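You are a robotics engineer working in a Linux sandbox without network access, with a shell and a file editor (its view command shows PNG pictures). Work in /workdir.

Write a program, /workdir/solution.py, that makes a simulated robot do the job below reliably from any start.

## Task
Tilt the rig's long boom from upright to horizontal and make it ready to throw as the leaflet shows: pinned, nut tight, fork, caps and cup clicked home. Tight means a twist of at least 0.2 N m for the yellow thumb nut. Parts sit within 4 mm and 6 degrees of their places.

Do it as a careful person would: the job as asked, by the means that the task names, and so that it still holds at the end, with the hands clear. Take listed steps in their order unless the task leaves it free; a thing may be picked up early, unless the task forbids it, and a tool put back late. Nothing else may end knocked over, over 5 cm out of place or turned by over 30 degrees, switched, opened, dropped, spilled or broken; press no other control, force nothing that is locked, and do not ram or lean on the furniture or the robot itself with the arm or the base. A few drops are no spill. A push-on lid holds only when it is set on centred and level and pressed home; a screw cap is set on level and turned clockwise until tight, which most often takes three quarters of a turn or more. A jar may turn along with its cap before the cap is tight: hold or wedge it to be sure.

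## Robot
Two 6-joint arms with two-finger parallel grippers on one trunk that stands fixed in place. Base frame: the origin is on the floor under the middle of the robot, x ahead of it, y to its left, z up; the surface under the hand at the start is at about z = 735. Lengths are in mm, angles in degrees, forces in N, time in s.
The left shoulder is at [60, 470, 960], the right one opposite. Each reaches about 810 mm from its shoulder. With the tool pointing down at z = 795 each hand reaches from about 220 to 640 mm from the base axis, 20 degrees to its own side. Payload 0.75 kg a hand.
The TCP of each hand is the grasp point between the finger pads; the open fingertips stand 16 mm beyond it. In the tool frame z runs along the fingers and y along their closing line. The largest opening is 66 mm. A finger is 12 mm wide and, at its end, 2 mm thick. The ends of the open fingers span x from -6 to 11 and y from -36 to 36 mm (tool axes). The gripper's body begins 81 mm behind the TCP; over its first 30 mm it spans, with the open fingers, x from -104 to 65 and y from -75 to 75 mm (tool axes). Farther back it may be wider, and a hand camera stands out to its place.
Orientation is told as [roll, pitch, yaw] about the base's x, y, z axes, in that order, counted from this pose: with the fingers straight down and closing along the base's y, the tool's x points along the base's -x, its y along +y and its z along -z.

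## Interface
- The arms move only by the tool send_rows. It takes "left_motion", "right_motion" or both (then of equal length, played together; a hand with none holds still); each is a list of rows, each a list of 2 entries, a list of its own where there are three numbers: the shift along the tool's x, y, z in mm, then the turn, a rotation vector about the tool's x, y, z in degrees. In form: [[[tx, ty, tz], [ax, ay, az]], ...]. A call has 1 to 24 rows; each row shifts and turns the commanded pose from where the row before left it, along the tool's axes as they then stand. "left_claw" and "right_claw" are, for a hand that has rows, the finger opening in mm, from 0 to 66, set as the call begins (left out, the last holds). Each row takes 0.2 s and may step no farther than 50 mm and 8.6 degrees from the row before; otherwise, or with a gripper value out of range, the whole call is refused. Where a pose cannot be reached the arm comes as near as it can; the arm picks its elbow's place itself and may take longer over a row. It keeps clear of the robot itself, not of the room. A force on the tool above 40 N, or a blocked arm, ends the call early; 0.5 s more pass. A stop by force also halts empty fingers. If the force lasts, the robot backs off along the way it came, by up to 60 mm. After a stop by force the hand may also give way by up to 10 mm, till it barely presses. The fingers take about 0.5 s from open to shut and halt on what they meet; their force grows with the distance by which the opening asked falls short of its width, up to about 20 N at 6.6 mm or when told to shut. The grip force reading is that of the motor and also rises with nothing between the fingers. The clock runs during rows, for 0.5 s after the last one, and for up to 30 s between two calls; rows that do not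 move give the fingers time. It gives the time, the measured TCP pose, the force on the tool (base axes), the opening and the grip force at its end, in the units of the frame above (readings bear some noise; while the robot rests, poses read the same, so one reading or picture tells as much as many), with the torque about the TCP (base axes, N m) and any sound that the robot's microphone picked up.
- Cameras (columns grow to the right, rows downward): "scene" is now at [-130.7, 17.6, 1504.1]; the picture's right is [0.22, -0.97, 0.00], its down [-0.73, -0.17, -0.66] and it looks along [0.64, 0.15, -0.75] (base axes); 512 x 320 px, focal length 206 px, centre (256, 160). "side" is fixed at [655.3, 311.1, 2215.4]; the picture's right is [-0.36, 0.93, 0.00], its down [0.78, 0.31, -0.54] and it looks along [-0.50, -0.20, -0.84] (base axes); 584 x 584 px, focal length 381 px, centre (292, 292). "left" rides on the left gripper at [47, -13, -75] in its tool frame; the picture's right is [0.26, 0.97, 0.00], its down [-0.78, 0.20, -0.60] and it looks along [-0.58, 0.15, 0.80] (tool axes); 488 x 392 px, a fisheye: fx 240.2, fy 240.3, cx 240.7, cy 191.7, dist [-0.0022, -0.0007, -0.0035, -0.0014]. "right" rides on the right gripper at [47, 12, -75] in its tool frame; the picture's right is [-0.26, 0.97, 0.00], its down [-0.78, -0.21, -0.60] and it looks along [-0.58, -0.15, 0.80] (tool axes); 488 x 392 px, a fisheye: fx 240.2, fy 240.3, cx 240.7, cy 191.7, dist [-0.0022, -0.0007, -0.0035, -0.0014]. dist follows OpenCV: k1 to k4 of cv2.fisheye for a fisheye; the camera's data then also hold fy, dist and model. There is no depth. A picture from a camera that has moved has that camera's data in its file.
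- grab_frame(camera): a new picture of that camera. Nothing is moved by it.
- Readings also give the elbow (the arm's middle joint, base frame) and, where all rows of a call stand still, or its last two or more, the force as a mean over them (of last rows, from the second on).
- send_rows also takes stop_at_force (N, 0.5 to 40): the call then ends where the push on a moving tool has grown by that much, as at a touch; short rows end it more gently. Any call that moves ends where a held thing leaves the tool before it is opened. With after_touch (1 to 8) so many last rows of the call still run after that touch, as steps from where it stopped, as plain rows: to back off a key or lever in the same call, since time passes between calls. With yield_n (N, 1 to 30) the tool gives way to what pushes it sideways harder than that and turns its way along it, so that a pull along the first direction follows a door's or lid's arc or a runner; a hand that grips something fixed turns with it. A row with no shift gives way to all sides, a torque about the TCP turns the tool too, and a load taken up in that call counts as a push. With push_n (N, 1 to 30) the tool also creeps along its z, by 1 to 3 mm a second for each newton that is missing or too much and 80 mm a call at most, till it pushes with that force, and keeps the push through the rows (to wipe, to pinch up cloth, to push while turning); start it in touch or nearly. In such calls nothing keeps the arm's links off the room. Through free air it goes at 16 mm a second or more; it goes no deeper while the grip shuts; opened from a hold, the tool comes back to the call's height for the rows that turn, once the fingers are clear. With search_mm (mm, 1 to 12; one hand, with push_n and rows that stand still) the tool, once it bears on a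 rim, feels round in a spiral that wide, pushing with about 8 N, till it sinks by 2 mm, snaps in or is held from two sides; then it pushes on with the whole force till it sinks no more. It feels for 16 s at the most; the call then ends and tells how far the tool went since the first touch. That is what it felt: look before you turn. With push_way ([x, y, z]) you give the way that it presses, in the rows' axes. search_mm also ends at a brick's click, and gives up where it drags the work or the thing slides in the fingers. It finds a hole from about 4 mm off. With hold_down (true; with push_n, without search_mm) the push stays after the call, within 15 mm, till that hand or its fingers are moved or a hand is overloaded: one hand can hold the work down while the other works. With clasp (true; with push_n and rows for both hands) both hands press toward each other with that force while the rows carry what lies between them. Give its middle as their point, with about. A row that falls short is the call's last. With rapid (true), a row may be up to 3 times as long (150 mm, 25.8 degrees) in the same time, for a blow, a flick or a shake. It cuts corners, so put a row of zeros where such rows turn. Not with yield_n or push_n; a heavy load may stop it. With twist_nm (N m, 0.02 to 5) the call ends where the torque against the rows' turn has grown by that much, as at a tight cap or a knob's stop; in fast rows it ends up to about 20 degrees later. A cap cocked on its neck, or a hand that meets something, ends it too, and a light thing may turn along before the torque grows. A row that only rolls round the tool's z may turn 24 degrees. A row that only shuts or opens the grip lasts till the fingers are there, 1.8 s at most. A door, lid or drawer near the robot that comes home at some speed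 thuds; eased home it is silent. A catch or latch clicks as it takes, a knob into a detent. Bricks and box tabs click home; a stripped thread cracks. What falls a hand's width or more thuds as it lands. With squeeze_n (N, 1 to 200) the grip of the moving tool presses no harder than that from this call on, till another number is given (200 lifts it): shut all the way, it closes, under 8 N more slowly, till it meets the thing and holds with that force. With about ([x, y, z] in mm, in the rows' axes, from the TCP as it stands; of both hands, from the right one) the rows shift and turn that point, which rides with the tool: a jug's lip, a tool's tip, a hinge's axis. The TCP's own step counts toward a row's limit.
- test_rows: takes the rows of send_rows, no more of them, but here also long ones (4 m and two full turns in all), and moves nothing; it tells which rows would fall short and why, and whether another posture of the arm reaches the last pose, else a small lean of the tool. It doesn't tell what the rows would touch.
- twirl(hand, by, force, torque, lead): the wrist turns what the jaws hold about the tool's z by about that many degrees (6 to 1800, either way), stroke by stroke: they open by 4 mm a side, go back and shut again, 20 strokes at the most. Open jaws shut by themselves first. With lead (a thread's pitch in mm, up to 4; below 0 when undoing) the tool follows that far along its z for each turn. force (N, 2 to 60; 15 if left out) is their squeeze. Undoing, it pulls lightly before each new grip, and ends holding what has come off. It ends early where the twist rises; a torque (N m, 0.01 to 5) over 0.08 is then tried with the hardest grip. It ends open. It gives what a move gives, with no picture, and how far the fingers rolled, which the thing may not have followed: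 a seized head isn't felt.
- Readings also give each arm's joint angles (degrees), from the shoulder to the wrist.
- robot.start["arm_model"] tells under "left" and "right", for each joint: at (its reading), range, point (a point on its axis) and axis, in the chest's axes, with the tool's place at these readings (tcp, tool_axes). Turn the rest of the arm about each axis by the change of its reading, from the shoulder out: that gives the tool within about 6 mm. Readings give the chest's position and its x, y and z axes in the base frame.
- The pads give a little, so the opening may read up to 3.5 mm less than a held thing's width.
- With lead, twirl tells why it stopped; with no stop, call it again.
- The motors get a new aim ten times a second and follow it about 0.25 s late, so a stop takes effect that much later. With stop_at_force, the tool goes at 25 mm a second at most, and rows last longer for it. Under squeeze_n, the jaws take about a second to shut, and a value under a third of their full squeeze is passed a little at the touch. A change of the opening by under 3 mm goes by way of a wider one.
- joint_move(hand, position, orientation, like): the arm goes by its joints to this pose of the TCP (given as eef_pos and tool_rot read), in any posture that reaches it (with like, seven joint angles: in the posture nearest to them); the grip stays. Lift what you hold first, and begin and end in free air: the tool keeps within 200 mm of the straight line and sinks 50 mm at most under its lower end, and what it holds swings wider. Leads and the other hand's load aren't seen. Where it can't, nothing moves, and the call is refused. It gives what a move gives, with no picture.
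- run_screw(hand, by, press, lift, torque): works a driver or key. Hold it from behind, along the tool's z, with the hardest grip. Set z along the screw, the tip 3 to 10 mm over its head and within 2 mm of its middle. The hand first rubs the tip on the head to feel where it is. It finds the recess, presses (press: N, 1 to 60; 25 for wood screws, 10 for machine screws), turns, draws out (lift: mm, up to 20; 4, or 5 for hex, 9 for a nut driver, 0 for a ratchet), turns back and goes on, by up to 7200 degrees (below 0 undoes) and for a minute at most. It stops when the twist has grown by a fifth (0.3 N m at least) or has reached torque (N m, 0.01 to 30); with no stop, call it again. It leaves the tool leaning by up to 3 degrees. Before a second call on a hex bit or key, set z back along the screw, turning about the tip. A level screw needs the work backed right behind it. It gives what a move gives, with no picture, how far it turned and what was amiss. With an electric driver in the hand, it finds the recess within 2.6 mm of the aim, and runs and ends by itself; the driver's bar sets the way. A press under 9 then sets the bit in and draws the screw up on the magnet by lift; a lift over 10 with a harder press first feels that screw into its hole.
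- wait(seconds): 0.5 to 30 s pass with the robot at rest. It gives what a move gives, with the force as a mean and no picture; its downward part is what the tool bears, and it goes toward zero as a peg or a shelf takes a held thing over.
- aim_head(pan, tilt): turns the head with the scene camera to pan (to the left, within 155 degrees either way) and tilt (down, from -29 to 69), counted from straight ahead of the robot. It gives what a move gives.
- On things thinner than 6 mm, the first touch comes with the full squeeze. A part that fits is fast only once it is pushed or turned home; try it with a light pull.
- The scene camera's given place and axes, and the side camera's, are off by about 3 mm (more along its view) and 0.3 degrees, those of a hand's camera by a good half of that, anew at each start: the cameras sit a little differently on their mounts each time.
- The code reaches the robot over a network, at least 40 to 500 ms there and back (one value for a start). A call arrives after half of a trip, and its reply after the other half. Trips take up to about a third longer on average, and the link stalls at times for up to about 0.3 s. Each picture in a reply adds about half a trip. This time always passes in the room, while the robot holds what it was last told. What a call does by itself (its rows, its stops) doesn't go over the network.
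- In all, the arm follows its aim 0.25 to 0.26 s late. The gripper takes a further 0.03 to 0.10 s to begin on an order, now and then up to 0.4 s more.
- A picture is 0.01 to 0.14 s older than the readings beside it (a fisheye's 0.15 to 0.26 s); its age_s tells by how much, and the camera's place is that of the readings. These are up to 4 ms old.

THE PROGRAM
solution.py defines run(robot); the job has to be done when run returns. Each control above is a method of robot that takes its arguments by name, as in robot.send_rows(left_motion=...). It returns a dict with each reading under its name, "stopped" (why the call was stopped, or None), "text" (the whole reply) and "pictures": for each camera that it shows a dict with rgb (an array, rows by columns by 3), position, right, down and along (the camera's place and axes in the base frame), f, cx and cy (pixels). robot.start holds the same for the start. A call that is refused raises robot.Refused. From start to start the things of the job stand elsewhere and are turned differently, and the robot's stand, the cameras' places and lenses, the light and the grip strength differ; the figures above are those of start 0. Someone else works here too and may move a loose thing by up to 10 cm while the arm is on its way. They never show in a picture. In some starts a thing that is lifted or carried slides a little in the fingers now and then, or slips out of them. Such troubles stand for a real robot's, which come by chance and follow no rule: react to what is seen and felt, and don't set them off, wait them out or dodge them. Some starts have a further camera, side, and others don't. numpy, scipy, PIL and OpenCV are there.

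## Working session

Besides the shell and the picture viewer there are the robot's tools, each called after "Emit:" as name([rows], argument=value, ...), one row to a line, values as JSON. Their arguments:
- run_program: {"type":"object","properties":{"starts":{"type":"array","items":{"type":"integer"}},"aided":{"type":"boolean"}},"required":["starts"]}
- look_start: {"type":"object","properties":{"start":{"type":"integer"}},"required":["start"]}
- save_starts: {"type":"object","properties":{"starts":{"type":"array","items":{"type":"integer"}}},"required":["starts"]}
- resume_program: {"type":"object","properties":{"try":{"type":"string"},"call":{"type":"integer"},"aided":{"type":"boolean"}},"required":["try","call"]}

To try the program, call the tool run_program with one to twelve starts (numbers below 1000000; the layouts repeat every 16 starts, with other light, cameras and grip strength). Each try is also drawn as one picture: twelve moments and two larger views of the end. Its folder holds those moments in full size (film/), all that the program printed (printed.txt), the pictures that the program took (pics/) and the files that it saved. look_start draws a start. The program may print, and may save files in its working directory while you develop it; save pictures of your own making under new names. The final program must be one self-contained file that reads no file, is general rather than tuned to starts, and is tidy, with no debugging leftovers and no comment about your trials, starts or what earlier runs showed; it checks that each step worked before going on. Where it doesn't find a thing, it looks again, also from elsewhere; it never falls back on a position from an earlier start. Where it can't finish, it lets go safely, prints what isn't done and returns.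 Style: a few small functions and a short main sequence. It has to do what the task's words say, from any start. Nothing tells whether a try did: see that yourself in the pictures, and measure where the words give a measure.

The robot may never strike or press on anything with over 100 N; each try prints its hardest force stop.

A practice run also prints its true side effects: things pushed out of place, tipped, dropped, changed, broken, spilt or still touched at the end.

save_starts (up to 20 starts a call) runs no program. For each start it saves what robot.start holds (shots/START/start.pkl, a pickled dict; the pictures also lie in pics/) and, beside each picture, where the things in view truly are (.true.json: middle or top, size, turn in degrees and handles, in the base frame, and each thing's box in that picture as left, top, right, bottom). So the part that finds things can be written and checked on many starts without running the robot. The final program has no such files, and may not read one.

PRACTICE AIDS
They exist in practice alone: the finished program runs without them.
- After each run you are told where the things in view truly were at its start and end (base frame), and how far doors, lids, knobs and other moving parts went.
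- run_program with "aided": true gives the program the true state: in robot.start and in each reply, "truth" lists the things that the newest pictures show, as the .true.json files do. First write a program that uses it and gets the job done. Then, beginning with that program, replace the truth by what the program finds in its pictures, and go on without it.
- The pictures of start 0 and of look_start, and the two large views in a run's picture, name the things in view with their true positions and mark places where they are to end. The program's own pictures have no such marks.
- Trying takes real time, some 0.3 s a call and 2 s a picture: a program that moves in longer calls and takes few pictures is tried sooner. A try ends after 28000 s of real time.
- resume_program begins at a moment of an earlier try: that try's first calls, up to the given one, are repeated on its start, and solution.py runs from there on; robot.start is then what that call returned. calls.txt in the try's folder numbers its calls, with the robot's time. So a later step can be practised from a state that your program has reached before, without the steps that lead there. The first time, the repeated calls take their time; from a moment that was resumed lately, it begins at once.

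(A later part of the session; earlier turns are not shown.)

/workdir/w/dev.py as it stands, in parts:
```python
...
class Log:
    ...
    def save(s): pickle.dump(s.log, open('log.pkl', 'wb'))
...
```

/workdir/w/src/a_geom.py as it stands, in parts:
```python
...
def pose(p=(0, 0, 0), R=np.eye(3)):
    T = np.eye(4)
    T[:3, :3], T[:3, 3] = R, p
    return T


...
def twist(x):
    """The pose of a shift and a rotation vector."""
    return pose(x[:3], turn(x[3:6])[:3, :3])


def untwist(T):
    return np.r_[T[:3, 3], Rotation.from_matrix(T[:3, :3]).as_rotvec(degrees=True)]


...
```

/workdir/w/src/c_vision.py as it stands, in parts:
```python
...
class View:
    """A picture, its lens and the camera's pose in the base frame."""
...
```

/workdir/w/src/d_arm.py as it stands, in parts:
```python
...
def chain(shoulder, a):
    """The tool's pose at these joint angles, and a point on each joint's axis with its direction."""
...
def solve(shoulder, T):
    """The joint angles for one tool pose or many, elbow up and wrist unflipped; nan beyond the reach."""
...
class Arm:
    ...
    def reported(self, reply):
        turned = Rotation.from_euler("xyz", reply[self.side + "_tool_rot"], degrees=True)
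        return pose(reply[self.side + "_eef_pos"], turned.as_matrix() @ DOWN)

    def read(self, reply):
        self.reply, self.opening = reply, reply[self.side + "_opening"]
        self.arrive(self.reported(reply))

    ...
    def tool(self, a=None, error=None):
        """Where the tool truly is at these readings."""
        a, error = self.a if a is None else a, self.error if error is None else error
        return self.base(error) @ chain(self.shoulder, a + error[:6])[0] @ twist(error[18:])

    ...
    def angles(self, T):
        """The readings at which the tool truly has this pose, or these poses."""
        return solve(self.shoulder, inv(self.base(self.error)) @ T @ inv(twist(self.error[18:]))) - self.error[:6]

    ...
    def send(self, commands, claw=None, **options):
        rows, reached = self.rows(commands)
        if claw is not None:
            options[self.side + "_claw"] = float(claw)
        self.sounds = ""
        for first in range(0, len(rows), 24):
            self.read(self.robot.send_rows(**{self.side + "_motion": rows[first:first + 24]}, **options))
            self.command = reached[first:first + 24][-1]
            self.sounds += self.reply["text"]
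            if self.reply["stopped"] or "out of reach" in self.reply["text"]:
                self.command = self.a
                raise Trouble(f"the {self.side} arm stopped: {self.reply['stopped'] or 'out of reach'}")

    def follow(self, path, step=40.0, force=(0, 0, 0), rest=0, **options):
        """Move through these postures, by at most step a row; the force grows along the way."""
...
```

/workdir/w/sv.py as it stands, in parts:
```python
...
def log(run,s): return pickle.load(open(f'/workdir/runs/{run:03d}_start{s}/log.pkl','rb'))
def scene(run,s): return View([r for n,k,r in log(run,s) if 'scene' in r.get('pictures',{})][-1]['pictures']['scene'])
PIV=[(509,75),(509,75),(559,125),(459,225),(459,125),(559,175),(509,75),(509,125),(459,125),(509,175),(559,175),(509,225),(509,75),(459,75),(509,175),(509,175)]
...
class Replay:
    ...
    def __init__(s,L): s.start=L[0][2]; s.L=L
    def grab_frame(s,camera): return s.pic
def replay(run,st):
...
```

View /tmp/m.png

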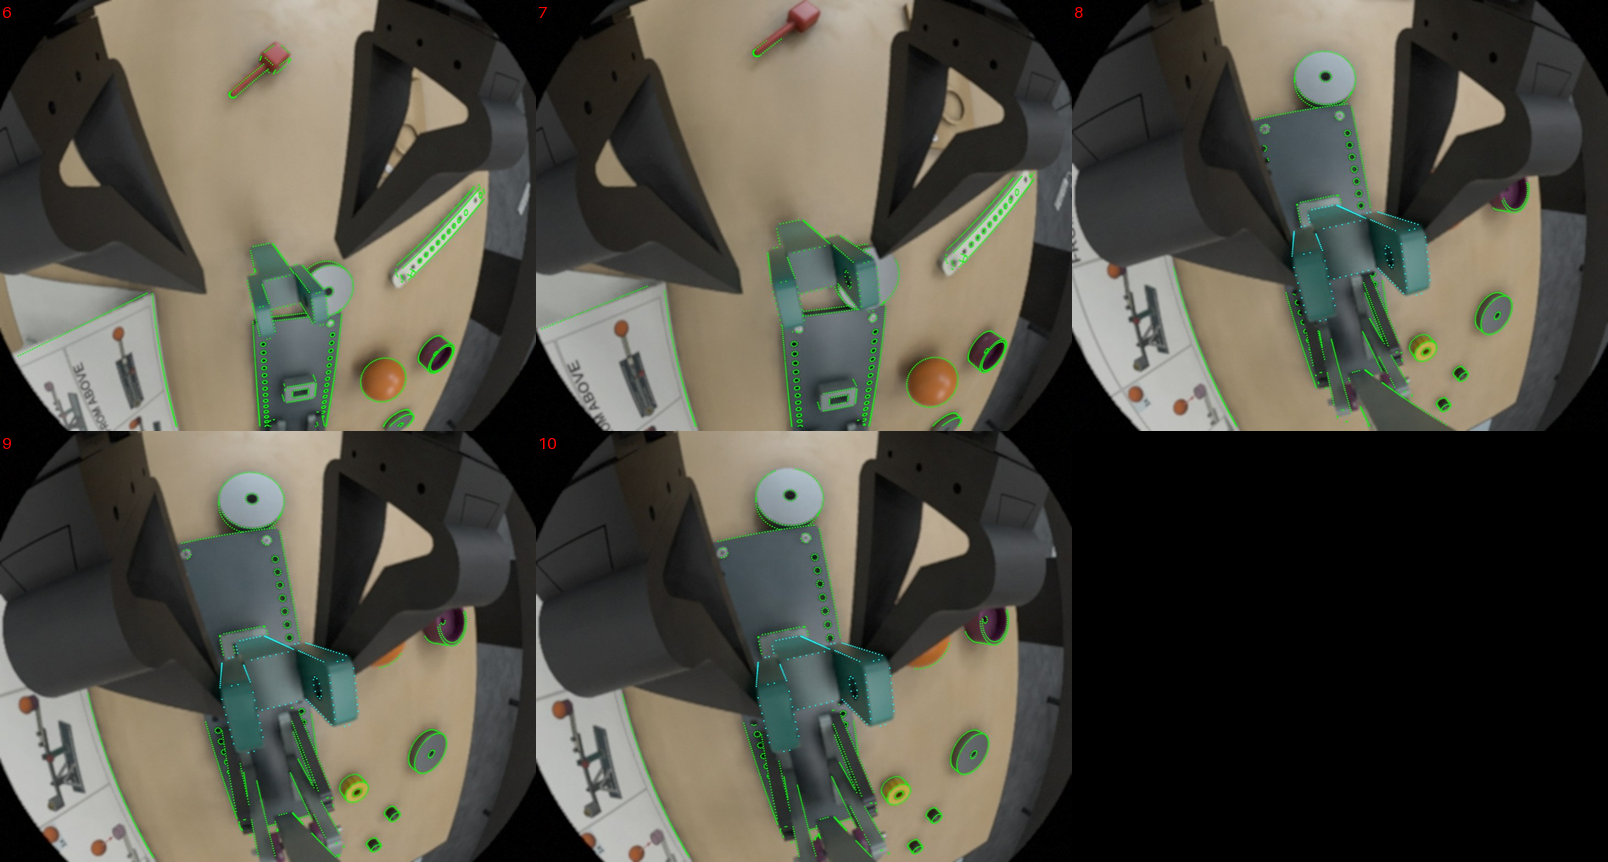

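```bash
cd /workdir/w; cat > jd.py <<'E'
from sv import *
def joint_data(run,st):
    "per send_rows call: side, command angles before/after, readings before/after, reply, rows"
    L=log(run,st); R=Replay(L); arms={x:Arm(R,x) for x in ('left','right')}; C={x:arms[x].reported(R.start) for x in arms}; out=[]
    for i,(n,k,r) in enumerate(L[1:],1):
        if n=='grab_frame':
            for x,arm in arms.items():
                if x in r['pictures']:
                    arm.a=solve(arm.shoulder,View(r['pictures'][x]).pose@inv(arm.mount))
                    if out and out[-1]['side']==x: out[-1]['late']=arm.a
            continue
        for x,arm in arms.items():
            before=arm.a; arm.read(r)
            if n=='send_rows' and x+'_motion' in k:
                cs=[solve(arm.shoulder,C[x])]
                for row in k[x+'_motion']: C[x]=C[x]@twist(np.r_[row[0],row[1]]); cs.append(solve(arm.shoulder,C[x]))
                if r['stopped'] or 'out of reach' in r['text']: C[x]=arm.reported(r); continue
                out.append(dict(i=i,side=x,cs=np.array(cs),a0=before,a=arm.a,r=r,k=k,sh=arm.shoulder))
    return out
E
cat > /tmp/b.py <<'E'
from jd import *
np.set_printoptions(precision=2,formatter={'float':lambda v:'%6.2f'%v})
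for d in joint_data(10,0):
    if d['i']>18: print(d['i'],len(d['cs'])-1,'e',d['cs'][-1]-d['a'],'moved',np.clip(d['a']-d['a0'],-9,9),'late' if 'late' in d else '',d['late']-d['a'] if 'late' in d else '')
E
python - < /tmp/b.py
```

```text
21 24 e [ -0.11   0.11   0.17  -0.33  -0.37  -0.07] moved [ -9.00   9.00  -9.00   9.00   0.99   9.00]  
22 4 e [ -0.02   0.31   0.65  -0.42  -0.81  -0.03] moved [ -0.09   4.10   2.46   1.63  -4.22  -5.35] late [ -0.00  -0.07   0.30   0.01  -0.07  -0.15]
25 6 e [  0.23   0.32   0.54  -0.39  -0.85   0.35] moved [  2.66   1.91   0.83   1.32  -3.67  -0.20]  
26 3 e [  0.02   0.53   0.13  -0.71  -0.18   0.27] moved [  0.27   0.17   0.76   0.08  -1.03   0.23]  
27 3 e [ -0.21   0.30  -0.28  -0.98   0.03   0.03] moved [ -0.14   0.55  -0.79  -0.11   0.52  -0.22] late [  0.03  -0.09   0.25  -0.07  -0.11  -0.05]
30 4 e [  0.09   0.67   0.12  -0.46  -0.35   0.37] moved [  1.44   1.17   0.38   0.81  -2.44   0.19]  
31 3 e [  0.04   0.62  -0.40  -0.69  -0.42   0.13] moved [  0.07   0.06  -0.09  -0.34   0.02   0.31]  
32 3 e [ -0.22   0.43  -0.04  -0.18  -0.62  -0.18] moved [ -0.02   0.19  -0.36  -0.10   0.14  -0.05]  
33 5 e [ -0.24   0.38   0.05  -0.20  -0.53  -0.22] moved [  0.02   0.05  -0.09   0.02  -0.09   0.03]  
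34 8 e [ -0.16  -2.21  -0.35  -0.62   0.16   0.32] moved [ -0.06  -3.82  -0.43  -1.04   2.12   2.77]  
35 10 e [  0.16   0.54  -0.18  -0.05  -0.67   0.01] moved [  9.00   1.57  -5.55  -1.31  -9.00   9.00] late [  0.05  -0.08   0.19  -0.02   0.01   0.04]
38 4 e [  0.06   0.59   0.52  -0.09  -0.49  -0.07] moved [  0.24   0.91   0.34   1.02  -1.64  -1.93]  
39 3 e [ -0.03   0.59   0.22  -0.30   0.12   0.12] moved [  0.09   0.01   0.59  -0.28   0.04   0.14]  
40 3 e [ -0.08   0.56  -0.24   0.10  -0.14  -0.05] moved [ -0.22   0.03  -0.40   0.00   0.31  -0.09]  
41 3 e [  0.11   0.48   0.38  -0.13  -0.37   0.18] moved [  0.08   0.09   0.09   0.35  -0.39  -0.01]  
42 3 e [  0.06   0.19   0.44  -0.49  -0.35   0.22] moved [  0.09   0.29   0.02  -0.04   0.42  -0.00] late [  0.05  -0.13   0.27  -0.02  -0.04   0.01]
45 3 e [ -0.13   0.31   0.69   0.09  -0.89  -0.32] moved [ -0.04   0.51  -0.18   0.18  -0.39  -0.25]  
46 3 e [ -0.12   0.27   0.53  -0.23  -0.70   0.07] moved [ -0.02   0.04   0.36   0.46  -0.56  -0.58]  
47 3 e [ -0.10   0.27  -0.40  -0.61  -0.19   0.53] moved [ -0.01   0.00   0.02  -0.13  -0.01  -0.00]  
48 3 e [ -0.09   0.24  -0.41  -0.70  -0.15   0.74] moved [ -0.01   0.04  -0.07  -0.02   0.03   0.03]  
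49 3 e [  0.09   0.25  -0.44  -0.71  -0.06   0.82] moved [  0.01  -0.01   0.00   0.00  -0.05   0.15] late [  0.06  -0.08   0.24  -0.00  -0.10   0.01]
52 3 e [ -0.19   0.49  -0.48  -0.34   0.11  -0.16] moved [ -0.02   0.11  -0.89  -0.73   0.67   1.11]  
53 3 e [ -0.14   0.47  -0.32  -0.01  -0.13  -0.01] moved [ -0.10   0.03  -0.19   0.08   0.39  -0.94]  
54 3 e [  0.06   0.45   0.33  -0.01  -0.42   0.04] moved [  0.06   0.02   0.37   0.10  -0.48  -0.04]  
55 3 e [  0.04   0.44  -0.19   0.08  -0.18  -0.02] moved [  0.00   0.02  -0.40  -0.05   0.40   0.46]  
56 3 e [ -0.01   0.20   0.67  -0.20  -0.63  -0.06] moved [ -0.16   0.24  -0.11   0.36   0.03  -0.37]  
57 4 e [ -0.05   0.48   0.33  -0.19  -0.16   0.03] moved [  0.25  -0.08   0.59  -0.32  -0.71  -0.37]  
58 3 e [ -0.18   0.34   0.17   0.25  -0.30  -0.33] moved [  0.01   0.33  -0.64  -0.03   0.43   0.13]  
59 4 e [ -0.17   0.52   0.53   0.11  -0.31  -0.13] moved [ -0.01   0.01   0.50   0.29  -0.57  -0.43]  
60 4 e [ -0.15   0.83   0.18   0.03   0.05  -0.24] moved [ -0.02  -0.01   0.40   0.30  -0.14  -0.24]  
```

```bash
cd /workdir/w; cat > /tmp/b.py <<'E'
from jd import *
np.set_printoptions(precision=2,formatter={'float':lambda v:'%6.2f'%v})
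for d in joint_data(10,0):
    if d['i']>36 and d['i']<56:
        q=np.array(d['r']['right_joint angles'])[[0,1,3,4,5,6]]
        print(d['i'],'cmd',d['cs'][-1],'q-a',q-d['a'],'cmd-q',d['cs'][-1]-q)
L=log(10,0); R=Replay(L); arms={x:Arm(R,x) for x in ('left','right')}
for n,k,r in L:
    if n=='grab_frame':
        for x,arm in arms.items():
            if x in r['pictures']:
                T=arm.reported(r['state']); C=View(r['pictures'][x]).pose@inv(arm.mount)
                print(x,r['state'][x+'_tool_rot'],'base',C[:3,3]-T[:3,3],untwist(pose(R=C[:3,:3]@T[:3,:3].T))[3:],'tool',untwist(inv(T)@C), r['pictures'][x].get('age_s'))
E
python - < /tmp/b.py
```

```text
38 cmd [ 32.73  48.97  64.84  51.99  50.18  99.39] q-a [  0.03  -0.08   0.07   0.12  -0.08  -0.16] cmd-q [  0.03   0.67   0.44  -0.21  -0.42   0.09]
39 cmd [ 32.73  48.98  65.13  51.50  50.83  99.72] q-a [ -0.06   0.01   0.08   0.10   0.09  -0.20] cmd-q [  0.03   0.58   0.13  -0.40   0.03   0.32]
40 cmd [ 32.46  48.98  64.28  51.90  50.88  99.45] q-a [ -0.04  -0.02  -0.02   0.10  -0.02  -0.11] cmd-q [ -0.04   0.58  -0.22   0.00  -0.12   0.05]
41 cmd [ 32.73  48.98  64.98  52.02  50.26  99.68] q-a [ -0.02  -0.00  -0.11  -0.06   0.07  -0.09] cmd-q [  0.13   0.48   0.48  -0.08  -0.44   0.28]
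42 cmd [ 32.76  48.98  65.06  51.62  50.70  99.71] q-a [ -0.01   0.01  -0.03  -0.01  -0.04  -0.09] cmd-q [  0.06   0.18   0.46  -0.48  -0.30   0.31]
45 cmd [ 32.60  49.49  65.41  52.37  49.72  98.93] q-a [ -0.02   0.03  -0.02   0.02  -0.01  -0.05] cmd-q [ -0.10   0.29   0.71   0.07  -0.88  -0.27]
46 cmd [ 32.58  49.49  65.62  52.51  49.36  98.74] q-a [  0.00  -0.01   0.02   0.06  -0.05  -0.07] cmd-q [ -0.12   0.29   0.52  -0.29  -0.64   0.14]
47 cmd [ 32.58  49.49  64.71  52.00  49.85  99.20] q-a [  0.02  -0.02  -0.00  -0.01  -0.04  -0.07] cmd-q [ -0.12   0.29  -0.39  -0.60  -0.15   0.60]
48 cmd [ 32.58  49.49  64.62  51.89  49.92  99.44] q-a [  0.03  -0.05   0.07   0.11  -0.07  -0.10] cmd-q [ -0.12   0.29  -0.48  -0.81  -0.08   0.84]
49 cmd [ 32.77  49.49  64.59  51.89  49.96  99.66] q-a [  0.02   0.06  -0.04   0.10  -0.02  -0.05] cmd-q [  0.07   0.19  -0.41  -0.81  -0.04   0.86]
52 cmd [ 32.54  49.76  63.91  51.53  50.71  99.80] q-a [ -0.03   0.03   0.01   0.03   0.11  -0.16] cmd-q [ -0.16   0.46  -0.49  -0.37   0.01   0.00]
53 cmd [ 32.49  49.77  63.87  51.94  50.86  99.00] q-a [ -0.02   0.00  -0.10  -0.06   0.11  -0.01] cmd-q [ -0.11   0.47  -0.23   0.04  -0.24   0.00]
54 cmd [ 32.74  49.77  64.89  52.05  50.08  99.00] q-a [  0.02  -0.02   0.04   0.04  -0.01  -0.07] cmd-q [  0.04   0.47   0.29  -0.05  -0.42   0.10]
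55 cmd [ 32.72  49.77  63.98  52.08  50.72  99.42] q-a [  0.02   0.07   0.03   0.20  -0.00  -0.13] cmd-q [  0.02   0.37  -0.22  -0.12  -0.18   0.12]
left [20.9, -28.8, -72.3] base [ -1.66  -0.04   0.21] [ -0.05   0.07  -0.04] tool [  0.30  -1.34  -0.95   0.08  -0.02  -0.01] 0.167
left [20.9, -28.8, -72.3] base [ -1.65  -0.15   0.33] [ -0.06   0.06  -0.04] tool [  0.15  -1.35  -1.01   0.08  -0.04  -0.02] 0.181
left [-3.8, -27.2, 1.6] base [ -0.75  -0.10   0.25] [ -0.00   0.02   0.06] tool [  0.55  -0.12  -0.56  -0.03   0.01  -0.06] 0.183
left [-3.8, -27.2, 1.6] base [ -0.74  -0.20   0.26] [ -0.00   0.01   0.06] tool [  0.55  -0.22  -0.56  -0.03   0.01  -0.06] 0.187
right [17.8, -32.2, -10.7] base [ -0.37  -0.15  -0.29] [ -0.01   0.00   0.01] tool [  0.44  -0.22  -0.00   0.01   0.01  -0.02] 0.246
right [17.8, -32.2, -10.7] base [ -0.37  -0.14  -0.29] [ -0.01   0.00   0.01] tool [  0.44  -0.22  -0.00   0.00   0.00  -0.01] 0.227
right [0.2, -39.8, 3.2] base [ -0.52  -0.03   0.33] [ -0.05   0.01   0.02] tool [  0.19   0.01  -0.59   0.03   0.02  -0.05] 0.236
right [3.2, 7.1, 66.4] base [  0.56   0.75   0.03] [  0.02  -0.07   0.02] tool [ -0.90  -0.20  -0.16   0.05  -0.05  -0.01] 0.255
right [3.2, 7.1, 66.4] base [  0.55   0.75   0.13] [  0.02  -0.06   0.01] tool [ -0.88  -0.19  -0.25   0.05  -0.05  -0.01] 0.226
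right [-3.9, 48.2, -87.3] base [ -0.95  -0.27  -0.85] [ -0.03   0.06   0.04] tool [ -0.78  -0.94   0.46   0.08  -0.03   0.02] 0.253
right [-3.9, 48.2, -87.3] base [ -0.97  -0.27  -0.85] [ -0.04   0.07   0.04] tool [ -0.78  -0.95   0.46   0.08  -0.03   0.03] 0.257
right [-5.0, 47.7, -88.7] base [ -0.94  -0.16  -0.65] [ -0.12   0.04   0.02] tool [ -0.57  -0.91   0.41   0.04  -0.12   0.03] 0.25
right [-5.0, 47.7, -88.7] base [ -0.83  -0.17  -0.65] [ -0.12   0.03   0.02] tool [ -0.58  -0.80   0.40   0.04  -0.12   0.02] 0.254
right [-6.2, 46.4, -98.4] base [ -0.94  -0.03  -0.30] [ -0.08   0.11   0.04] tool [ -0.33  -0.91   0.18   0.09  -0.09   0.05] 0.254
right [-6.2, 46.4, -98.4] base [ -0.94  -0.03  -0.30] [ -0.07   0.11   0.04] tool [ -0.33  -0.91   0.19   0.09  -0.08   0.05] 0.248
right [-6.2, 46.2, -98.1] base [ -1.07  -0.13  -0.18] [ -0.08   0.09   0.02] tool [ -0.32  -1.04   0.04   0.07  -0.09   0.05] 0.233
right [-6.2, 46.2, -98.1] base [ -1.07  -0.13  -0.28] [ -0.08   0.09   0.02] tool [ -0.39  -1.04   0.10   0.07  -0.09   0.05] 0.227
right [-5.9, 46.2, -98.4] base [ -0.93   0.00  -0.56] [ -0.08   0.07  -0.01] tool [ -0.49  -0.88   0.38   0.03  -0.09   0.06] 0.227
right [-5.9, 46.2, -98.4] base [ -0.92   0.01  -0.56] [ -0.08   0.07  -0.01] tool [ -0.49  -0.88   0.39   0.03  -0.08   0.06] 0.231
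```

```bash
cd /workdir/w; cat >> jd.py <<'E'
def torque(d):
    T,P,A=chain(d['sh'],d['a']); F=np.array(d['r'][d['side']+'_wrist_force']); M=np.array(d['r'][d['side']+'_wrist_torque'])
    return -(np.cross(A,T[:3,3]-P)/1000@F+A@M)
E
cat > /tmp/b.py <<'E'
from jd import *
np.set_printoptions(precision=2,formatter={'float':lambda v:'%6.2f'%v})
last=None
for d in joint_data(10,0):
    if d['i']>18: print(d['i'],'e',d['cs'][-1]-d['a'],'tau/k',torque(d)/STIFFNESS/RAD,'mv',np.clip(d['a']-last,-9,9))
    last=d['a']
E
python - < /tmp/b.py
```

```text
21 e [ -0.11   0.11   0.17  -0.33  -0.37  -0.07] tau/k [ -2.79  -0.05  -0.63   2.96  -3.34   0.28] mv [ -9.00   9.00  -9.00   9.00   1.04   9.00]
22 e [ -0.02   0.31   0.65  -0.42  -0.81  -0.03] tau/k [ -0.03   0.37   0.29  -2.57  -0.09   0.24] mv [ -0.09   4.10   2.46   1.63  -4.22  -5.35]
25 e [  0.23   0.32   0.54  -0.39  -0.85   0.35] tau/k [ -0.06   0.37   0.17  -1.58  -0.73   0.19] mv [  2.66   1.84   1.13   1.33  -3.73  -0.35]
26 e [  0.02   0.53   0.13  -0.71  -0.18   0.27] tau/k [ -0.11   0.36   0.20  -1.99  -0.59   0.01] mv [  0.27   0.17   0.76   0.08  -1.03   0.23]
27 e [ -0.21   0.30  -0.28  -0.98   0.03   0.03] tau/k [ -2.56  -0.10  -0.64   2.29  -3.03  -0.15] mv [ -0.14   0.55  -0.79  -0.11   0.52  -0.22]
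30 e [  0.09   0.67   0.12  -0.46  -0.35   0.37] tau/k [  0.59   0.27   0.25  -1.50   0.12   0.26] mv [  1.47   1.08   0.63   0.74  -2.55   0.14]
31 e [  0.04   0.62  -0.40  -0.69  -0.42   0.13] tau/k [ -0.82  -0.01  -0.47   2.28  -2.64  -0.17] mv [  0.07   0.06  -0.09  -0.34   0.02   0.31]
32 e [ -0.22   0.43  -0.04  -0.18  -0.62  -0.18] tau/k [ -2.95  -0.12  -0.62   2.56  -3.32   0.23] mv [ -0.02   0.19  -0.36  -0.10   0.14  -0.05]
33 e [ -0.24   0.38   0.05  -0.20  -0.53  -0.22] tau/k [ -2.09   0.00  -0.56   2.56  -3.35   0.24] mv [  0.02   0.05  -0.09   0.02  -0.09   0.03]
34 e [ -0.16  -2.21  -0.35  -0.62   0.16   0.32] tau/k [ -0.25  -0.69  -0.44   3.77   0.44  -0.21] mv [ -0.06  -3.82  -0.43  -1.04   2.12   2.77]
35 e [  0.16   0.54  -0.18  -0.05  -0.67   0.01] tau/k [ -1.01   0.01  -0.34   1.51  -2.09   0.28] mv [  9.00   1.57  -5.55  -1.31  -9.00   9.00]
38 e [  0.06   0.59   0.52  -0.09  -0.49  -0.07] tau/k [  0.73   0.29   0.29  -1.29   0.35   0.11] mv [  0.29   0.83   0.52   0.99  -1.63  -1.90]
39 e [ -0.03   0.59   0.22  -0.30   0.12   0.12] tau/k [ -0.15   0.23   0.23  -2.08   0.30  -0.32] mv [  0.09   0.01   0.59  -0.28   0.04   0.14]
40 e [ -0.08   0.56  -0.24   0.10  -0.14  -0.05] tau/k [ -1.67   0.03  -0.48   1.93  -2.40   0.11] mv [ -0.22   0.03  -0.40   0.00   0.31  -0.09]
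41 e [  0.11   0.48   0.38  -0.13  -0.37   0.18] tau/k [  0.53   0.35   0.34  -1.93   0.40  -0.03] mv [  0.08   0.09   0.09   0.35  -0.39  -0.01]
42 e [  0.06   0.19   0.44  -0.49  -0.35   0.22] tau/k [ -0.44   0.17  -0.07   0.14  -0.82   0.21] mv [  0.09   0.29   0.02  -0.04   0.42  -0.00]
45 e [ -0.13   0.31   0.69   0.09  -0.89  -0.32] tau/k [ -0.37   0.36   0.23  -1.61  -0.31   0.24] mv [  0.02   0.38   0.09   0.17  -0.43  -0.24]
46 e [ -0.12   0.27   0.53  -0.23  -0.70   0.07] tau/k [  0.04   0.18   0.02  -0.55  -0.58  -0.18] mv [ -0.02   0.04   0.36   0.46  -0.56  -0.58]
47 e [ -0.10   0.27  -0.40  -0.61  -0.19   0.53] tau/k [ -1.73  -0.12  -0.45   1.82  -1.91   0.10] mv [ -0.01   0.00   0.02  -0.13  -0.01  -0.00]
48 e [ -0.09   0.24  -0.41  -0.70  -0.15   0.74] tau/k [ -0.74   0.08  -0.27   1.21  -1.49   0.17] mv [ -0.01   0.04  -0.07  -0.02   0.03   0.03]
49 e [  0.09   0.25  -0.44  -0.71  -0.06   0.82] tau/k [ -1.32  -0.20  -0.56   2.62  -2.24   0.04] mv [  0.01  -0.01   0.00   0.00  -0.05   0.15]
52 e [ -0.19   0.49  -0.48  -0.34   0.11  -0.16] tau/k [ -2.61  -0.16  -0.72   1.83  -3.20  -0.40] mv [  0.05   0.03  -0.65  -0.73   0.57   1.11]
53 e [ -0.14   0.47  -0.32  -0.01  -0.13  -0.01] tau/k [ -1.28   0.11  -0.20   0.52  -1.59   0.26] mv [ -0.10   0.03  -0.19   0.08   0.39  -0.94]
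54 e [  0.06   0.45   0.33  -0.01  -0.42   0.04] tau/k [  0.90   0.32   0.36  -1.47   0.67   0.21] mv [  0.06   0.02   0.37   0.10  -0.48  -0.04]
55 e [  0.04   0.44  -0.19   0.08  -0.18  -0.02] tau/k [ -1.80  -0.10  -0.68   2.71  -3.03  -0.01] mv [  0.00   0.02  -0.40  -0.05   0.40   0.46]
56 e [ -0.01   0.20   0.67  -0.20  -0.63  -0.06] tau/k [ -1.49   0.10  -0.27   0.14  -1.67  -0.16] mv [ -0.16   0.24  -0.11   0.36   0.03  -0.37]
57 e [ -0.05   0.48   0.33  -0.19  -0.16   0.03] tau/k [  0.67   0.03   0.03  -0.03  -0.07  -0.02] mv [  0.25  -0.08   0.59  -0.32  -0.71  -0.37]
58 e [ -0.18   0.34   0.17   0.25  -0.30  -0.33] tau/k [ -1.79  -0.04  -0.62   2.67  -2.95   0.18] mv [  0.01   0.33  -0.64  -0.03   0.43   0.13]
59 e [ -0.17   0.52   0.53   0.11  -0.31  -0.13] tau/k [ -0.17   0.18   0.20  -0.90   0.16   0.29] mv [ -0.01   0.01   0.50   0.29  -0.57  -0.43]
60 e [ -0.15   0.83   0.18   0.03   0.05  -0.24] tau/k [  0.73   0.42   0.43  -1.75   1.02   0.29] mv [ -0.02  -0.01   0.40   0.30  -0.14  -0.24]
```

```bash
cd /workdir/w; cat > /tmp/b.py <<'E'
from jd import *
np.set_printoptions(precision=2,formatter={'float':lambda v:'%6.2f'%v})
last=None
for d in joint_data(10,0):
    T,P,A=chain(d['sh'],d['a']); F=np.array(d['r'][d['side']+'_wrist_force']); M=np.array(d['r'][d['side']+'_wrist_torque'])
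    tau=-np.cross(A,T[:3,3]-P)/1000@F+A@M
    C=chain(d['sh'],d['cs'][-1])[0]; 
    if d['i']>36: print(d['i'],'F',F,'M',M,'Mtool',M@T[:3,:3],'tau',tau,'err tool',untwist(inv(T)@C))
    last=d['a']
for d in joint_data(10,0):
    if 45<=d['i']<=52: print(d['i'],d['k']['right_motion'])
E
python - < /tmp/b.py
```

```text
38 F [  2.20   0.50   2.10] M [ -0.05   0.15   0.19] Mtool [  0.24  -0.07  -0.02] tau [  0.92   1.66   1.44  -0.30   0.71  -0.02] err tool [ -8.14  -0.86   5.54   0.12  -0.65   0.51]
39 F [  1.10   1.30   1.50] M [  0.04   0.08   0.00] Mtool [  0.06   0.03   0.06] tau [ -0.11   1.14   0.99  -0.22   0.30   0.06] err tool [ -7.50  -1.17   4.31   0.48  -0.73   0.45]
40 F [ -8.80  -5.30   1.70] M [ -0.05  -0.18  -0.16] Mtool [ -0.24  -0.03  -0.02] tau [ -1.58  -0.10  -2.13   0.21  -2.02  -0.02] err tool [ -3.34   1.40   2.77  -0.01  -0.09   0.26]
41 F [  2.20   0.90   2.50] M [ -0.04   0.15   0.15] Mtool [  0.21  -0.06   0.01] tau [  0.70   1.93   1.63  -0.37   0.69   0.01] err tool [ -6.23  -1.11   4.74   0.15  -0.56   0.55]
42 F [ -3.30  -2.30   1.80] M [  0.02  -0.12  -0.07] Mtool [ -0.13   0.03  -0.04] tau [ -0.47   0.58  -0.51  -0.01  -0.80  -0.04] err tool [ -5.32  -0.57   2.69  -0.03  -0.70   0.26]
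45 F [  0.00   0.20   2.90] M [ -0.06   0.12   0.19] Mtool [  0.21  -0.08  -0.04] tau [  0.10   1.94   1.18  -0.41   0.25  -0.04] err tool [ -7.06   1.60   3.03  -0.43  -0.38   0.44]
46 F [ -1.20  -1.40   1.80] M [  0.01   0.12   0.08] Mtool [  0.14  -0.00   0.03] tau [  0.19   1.01   0.27  -0.03  -0.09   0.03] err tool [ -6.65   1.49   2.41  -0.38  -0.54   0.49]
47 F [ -6.70  -3.40   0.30] M [ -0.04  -0.10  -0.08] Mtool [ -0.13  -0.03  -0.02] tau [ -1.46  -0.70  -1.91   0.22  -1.48  -0.02] err tool [ -1.78   2.81   0.24  -0.40  -0.35   0.13]
48 F [ -5.40  -3.80   1.60] M [ -0.01  -0.11  -0.07] Mtool [ -0.13   0.00  -0.03] tau [ -0.70   0.17  -1.25   0.15  -1.22  -0.03] err tool [ -1.59   2.70   0.03  -0.39  -0.40   0.25]
49 F [ -7.20  -4.70   0.00] M [ -0.02  -0.02  -0.01] Mtool [ -0.02  -0.02  -0.01] tau [ -1.01  -0.95  -2.25   0.41  -1.49  -0.01] err tool [ -0.67   1.02   1.05  -0.18  -0.41   0.18]
52 F [-11.20  -6.00   0.80] M [  0.10  -0.09  -0.20] Mtool [ -0.20   0.12   0.07] tau [ -2.36  -1.00  -3.12   0.54  -2.49   0.07] err tool [ -3.02   2.47   1.04  -0.06  -0.28  -0.23]
53 F [ -4.70  -2.60   1.80] M [ -0.05   0.02   0.09] Mtool [  0.07  -0.06  -0.05] tau [ -0.78   0.58  -0.70  -0.04  -0.86  -0.05] err tool [ -2.60   2.22   1.56  -0.15  -0.07   0.17]
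54 F [  3.10   1.10   2.00] M [ -0.05   0.12   0.18] Mtool [  0.21  -0.07  -0.04] tau [  1.03   1.71   1.66  -0.36   0.86  -0.04] err tool [ -5.55  -0.48   4.17   0.04  -0.41   0.46]
55 F [-10.50  -6.80   1.20] M [  0.02  -0.13  -0.14] Mtool [ -0.19   0.04   0.00] tau [ -1.63  -0.72  -2.92   0.49  -2.34   0.00] err tool [ -2.04   0.55   2.69  -0.01  -0.06   0.16]
56 F [ -6.40  -3.30   1.80] M [  0.07  -0.12  -0.17] Mtool [ -0.20   0.09   0.03] tau [ -1.46   0.20  -1.35   0.15  -1.50   0.03] err tool [ -6.29   0.05   2.89  -0.20  -0.57   0.34]
57 F [  0.90  -0.60   0.30] M [  0.04   0.16   0.16] Mtool [  0.23   0.02   0.00] tau [  0.83   0.35   0.33   0.08   0.40   0.00] err tool [ -6.91  -0.44   3.66   0.21  -0.59   0.44]
58 F [-10.30  -6.70   1.70] M [ -0.02  -0.16  -0.12] Mtool [ -0.20  -0.00  -0.03] tau [ -1.58  -0.44  -2.71   0.37  -2.30  -0.03] err tool [ -4.07   1.51   1.66  -0.13  -0.05   0.26]
59 F [  1.50   1.30   1.20] M [ -0.10   0.11   0.19] Mtool [  0.20  -0.12  -0.05] tau [  0.25   1.11   1.08  -0.36   0.54  -0.05] err tool [ -8.37   0.11   3.82   0.14  -0.49   0.70]
60 F [  2.60   1.40   2.50] M [ -0.08  -0.12  -0.05] Mtool [ -0.13  -0.07  -0.05] tau [  0.45   1.83   1.59  -0.50   0.43  -0.05] err tool [ -9.02  -0.41   5.12   0.49  -0.57   0.49]
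45 [[[0.3866, 0.4214, -1.1624], [-0.087, 0.2774, 0.1063]], [[-5.2311, 2.489, 4.4082], [-0.4547, -0.043, 0.2293]], [[0.0, 0.0, 0.0], [0.0, 0.0, 0.0]]]
46 [[[1.6573, -0.0897, -1.2043], [-0.0013, 0.0848, -0.104]], [[-2.5341, 0.7315, 1.6272], [-0.243, -0.0513, 0.1318]], [[0.0, 0.0, 0.0], [0.0, 0.0, 0.0]]]
47 [[[5.5235, 1.4273, -2.8343], [-0.1101, 0.3314, -0.5634]], [[-1.2138, 0.02, 0.6043], [0.0582, -0.2423, 0.1514]], [[0.0, 0.0, 0.0], [0.0, 0.0, 0.0]]]
48 [[[0.8613, 0.2203, -0.8262], [-0.0777, 0.0889, -0.0948]], [[-0.6601, -0.1339, 0.619], [0.0861, -0.1361, 0.2107]], [[0.0, 0.0, 0.0], [0.0, 0.0, 0.0]]]
49 [[[1.7547, -1.2845, 0.3816], [0.0789, 0.1347, -0.1421]], [[-0.6838, -0.3294, 0.6195], [0.0861, -0.1366, 0.2106]], [[0.0, 0.0, 0.0], [0.0, 0.0, 0.0]]]
52 [[[-0.3902, 0.9114, -1.3873], [-0.1733, 0.0877, 0.2048]], [[-0.0251, 0.5366, 0.2257], [0.4788, -0.2262, -0.3802]], [[0.0, 0.0, 0.0], [0.0, 0.0, 0.0]]]
```

```bash
cd /workdir; cp solution.py /tmp/sol10.py; cat > solution.py <<'E'
import sys; sys.path[:0]=['/workdir/w','/workdir/w/src']
from hook import *
import h_work as S
def run(robot):
    robot=Log(robot)
    try:
        arm=S.Arm(robot,'right'); T=arm.tool()
        arm.follow([arm.angles(S.pose((240,T[1,3]-60,1010),T[:3,:3])),arm.home])
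        a=np.array([0,30,75,35,60,30.]); print(arm.tool(a)[:3,3])
        arm.follow([a],rest=3); c=arm.command.copy()
        for j in range(6):
            for d in [1]*10+[-1]*20+[1]*10:
                c=c.copy(); c[j]+=d*(0.06 if j==0 else .12); arm.send([c,c])
        rng=np.random.default_rng(0)
        for k in range(60):
            d=c+rng.normal(size=6)*[.2,.6,.6,.5,.5,.5]; arm.send([d,d])
            if k%10==0: arm.read(robot.wait(seconds=2))
    finally: robot.save()
E
```

```text
(no output)
```

Emit:
run_program(starts=[0])

```text
start 0: the program ran to its end; ended at 326 s after 308 calls; force stops 0; side effects: none; picture: runs/011_start0/film.png
truly, at the start (base frame, mm): trigger pin middle [543.0, -321.0, 744.0], turned -45.0 degrees; boom extension middle [346.0, -175.0, 744.0], turned 34.0 degrees; throwing ball middle [413.0, -18.0, 761.0], turned -84.0 degrees; counterweight disc middle [484.0, -135.0, 741.0], turned 76.0 degrees; counterweight disc middle [477.0, 223.0, 741.0], turned 48.0 degrees; counterweight disc middle [336.0, 130.0, 741.0], turned -116.0 degrees; fork post middle [541.0, -173.0, 790.0], turned 99.0 degrees; locking cap middle [406.0, 251.0, 742.0], turned -78.0 degrees; locking cap middle [383.0, 203.0, 742.0], turned -135.0 degrees; ball cup middle [317.0, -13.0, 747.0], turned -176.0 degrees; yellow thumb nut middle [434.0, 134.0, 742.0], turned 129.0 degrees; rig boom middle [509.0, 49.0, 875.0], turned to 55.0 degrees (shut -8.0, open 58.0); boom leaflet middle [747.0, 61.0, 868.0], turned -94.0 degrees
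truly, at the end (base frame, mm): trigger pin middle [543.0, -321.0, 744.0], turned -45.0 degrees; boom extension middle [346.0, -175.0, 744.0], turned 34.0 degrees; throwing ball middle [413.0, -18.0, 761.0], turned -84.0 degrees; counterweight disc middle [484.0, -135.0, 741.0], turned 76.0 degrees; counterweight disc middle [477.0, 223.0, 741.0], turned 48.0 degrees; counterweight disc middle [336.0, 130.0, 741.0], turned -116.0 degrees; fork post middle [541.0, -173.0, 790.0], turned 99.0 degrees; locking cap middle [406.0, 251.0, 742.0], turned -78.0 degrees; locking cap middle [383.0, 203.0, 742.0], turned -135.0 degrees; ball cup middle [317.0, -13.0, 747.0], turned -176.0 degrees; yellow thumb nut middle [434.0, 134.0, 742.0], turned 129.0 degrees; rig boom middle [509.0, 49.0, 875.0], turned to 55.0 degrees (shut -8.0, open 58.0); red plug middle [455.0, -528.0, 742.0], turned -90.0 degrees; red plug middle [455.0, -632.0, 742.0], turned -90.0 degrees; red lead middle [353.0, -580.0, 738.0]; blue plug middle [457.0, -698.0, 742.0], turned -90.0 degrees
truly, parts that move: rig boom turns from -8 (shut) to 58 (open) degrees: 55 at the start, 55 to 55 on the way, 55 at the end
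[ 611.1 -370.8  949.7]
```

```bash
cd /workdir/w; cat > /tmp/b.py <<'E'
from jd import *
import matplotlib; matplotlib.use('Agg'); import matplotlib.pyplot as plt
D=joint_data(11,0); D=D[-300:]
C=np.array([d['cs'][-1] for d in D]); Q=np.array([d['a'] for d in D])
fig,ax=plt.subplots(6,1,figsize=(16,11))
for j in range(6): ax[j].plot(C[:,j],'k-',lw=.8); ax[j].plot(Q[:,j],'r.-',lw=.5,ms=3); ax[j].grid()
plt.tight_layout(); plt.savefig('/tmp/m.png',dpi=90)
E
python - < /tmp/b.py
```

```text
Traceback (most recent call last):
  File "<stdin>", line 2, in <module>
ModuleNotFoundError: No module named 'matplotlib'
```

View /tmp/m.png

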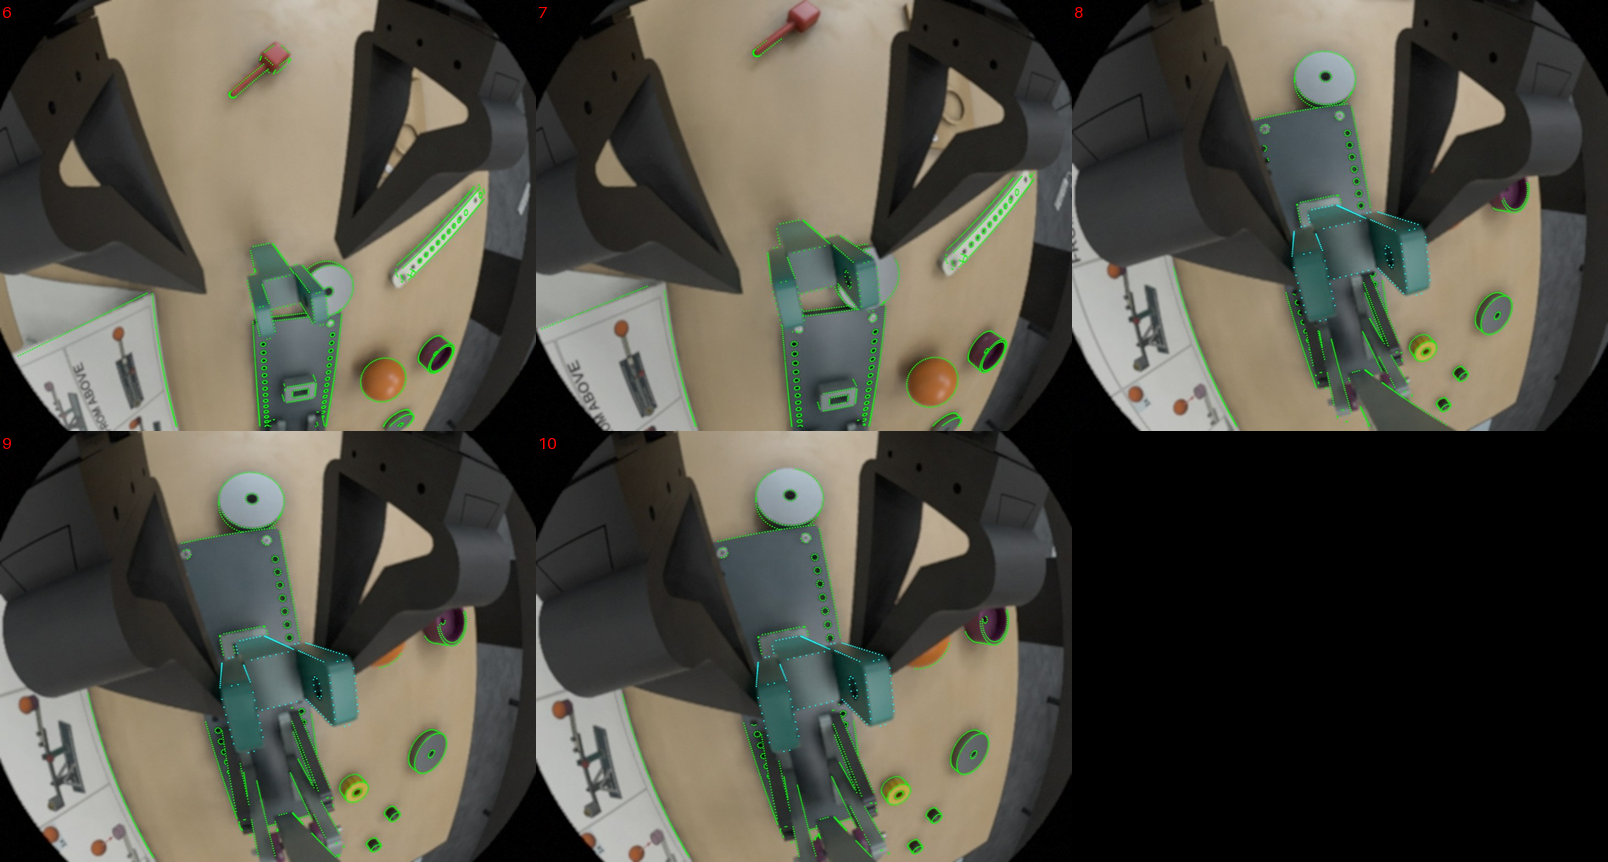

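```bash
cd /workdir/w; cat >> jd.py <<'E'
def plot(panels,w=1400,h=150,out='/tmp/m.png'):
    "panels: list of lists of (y or (x,y),colour)"
    im=np.full((h*len(panels),w,3),255,np.uint8)
    for k,P in enumerate(panels):
        P=[((np.arange(len(y)),y) if not isinstance(y,tuple) else y,c) for y,c in P]
        lo,hi=min(np.nanmin(y) for (x,y),c in P),max(np.nanmax(y) for (x,y),c in P); x0,x1=min(min(x) for (x,y),c in P),max(max(x) for (x,y),c in P)
        for (x,y),c in P:
            pts=np.c_[50+(np.array(x)-x0)/(x1-x0)*(w-60),k*h+h-6-(np.array(y)-lo)/(hi-lo+1e-9)*(h-12)].round().astype(np.int32)
            cv2.polylines(im,[pts],False,c,1,cv2.LINE_AA)
        for v,yy in ((hi,14),(lo,h-4)): cv2.putText(im,'%.2f'%v,(0,k*h+yy),0,.4,(0,0,0))
        im[k*h]=128
    cv2.imwrite(out,im)
E
cat > /tmp/b.py <<'E'
from jd import *
D=joint_data(11,0); D=D[-300:]
C=np.array([d['cs'][-1] for d in D]); Q=np.array([d['a'] for d in D])
plot([[(C[:,j],(0,0,0)),(Q[:,j],(0,0,255))] for j in range(6)])
E
python - < /tmp/b.py
```

```text
(no output)
```

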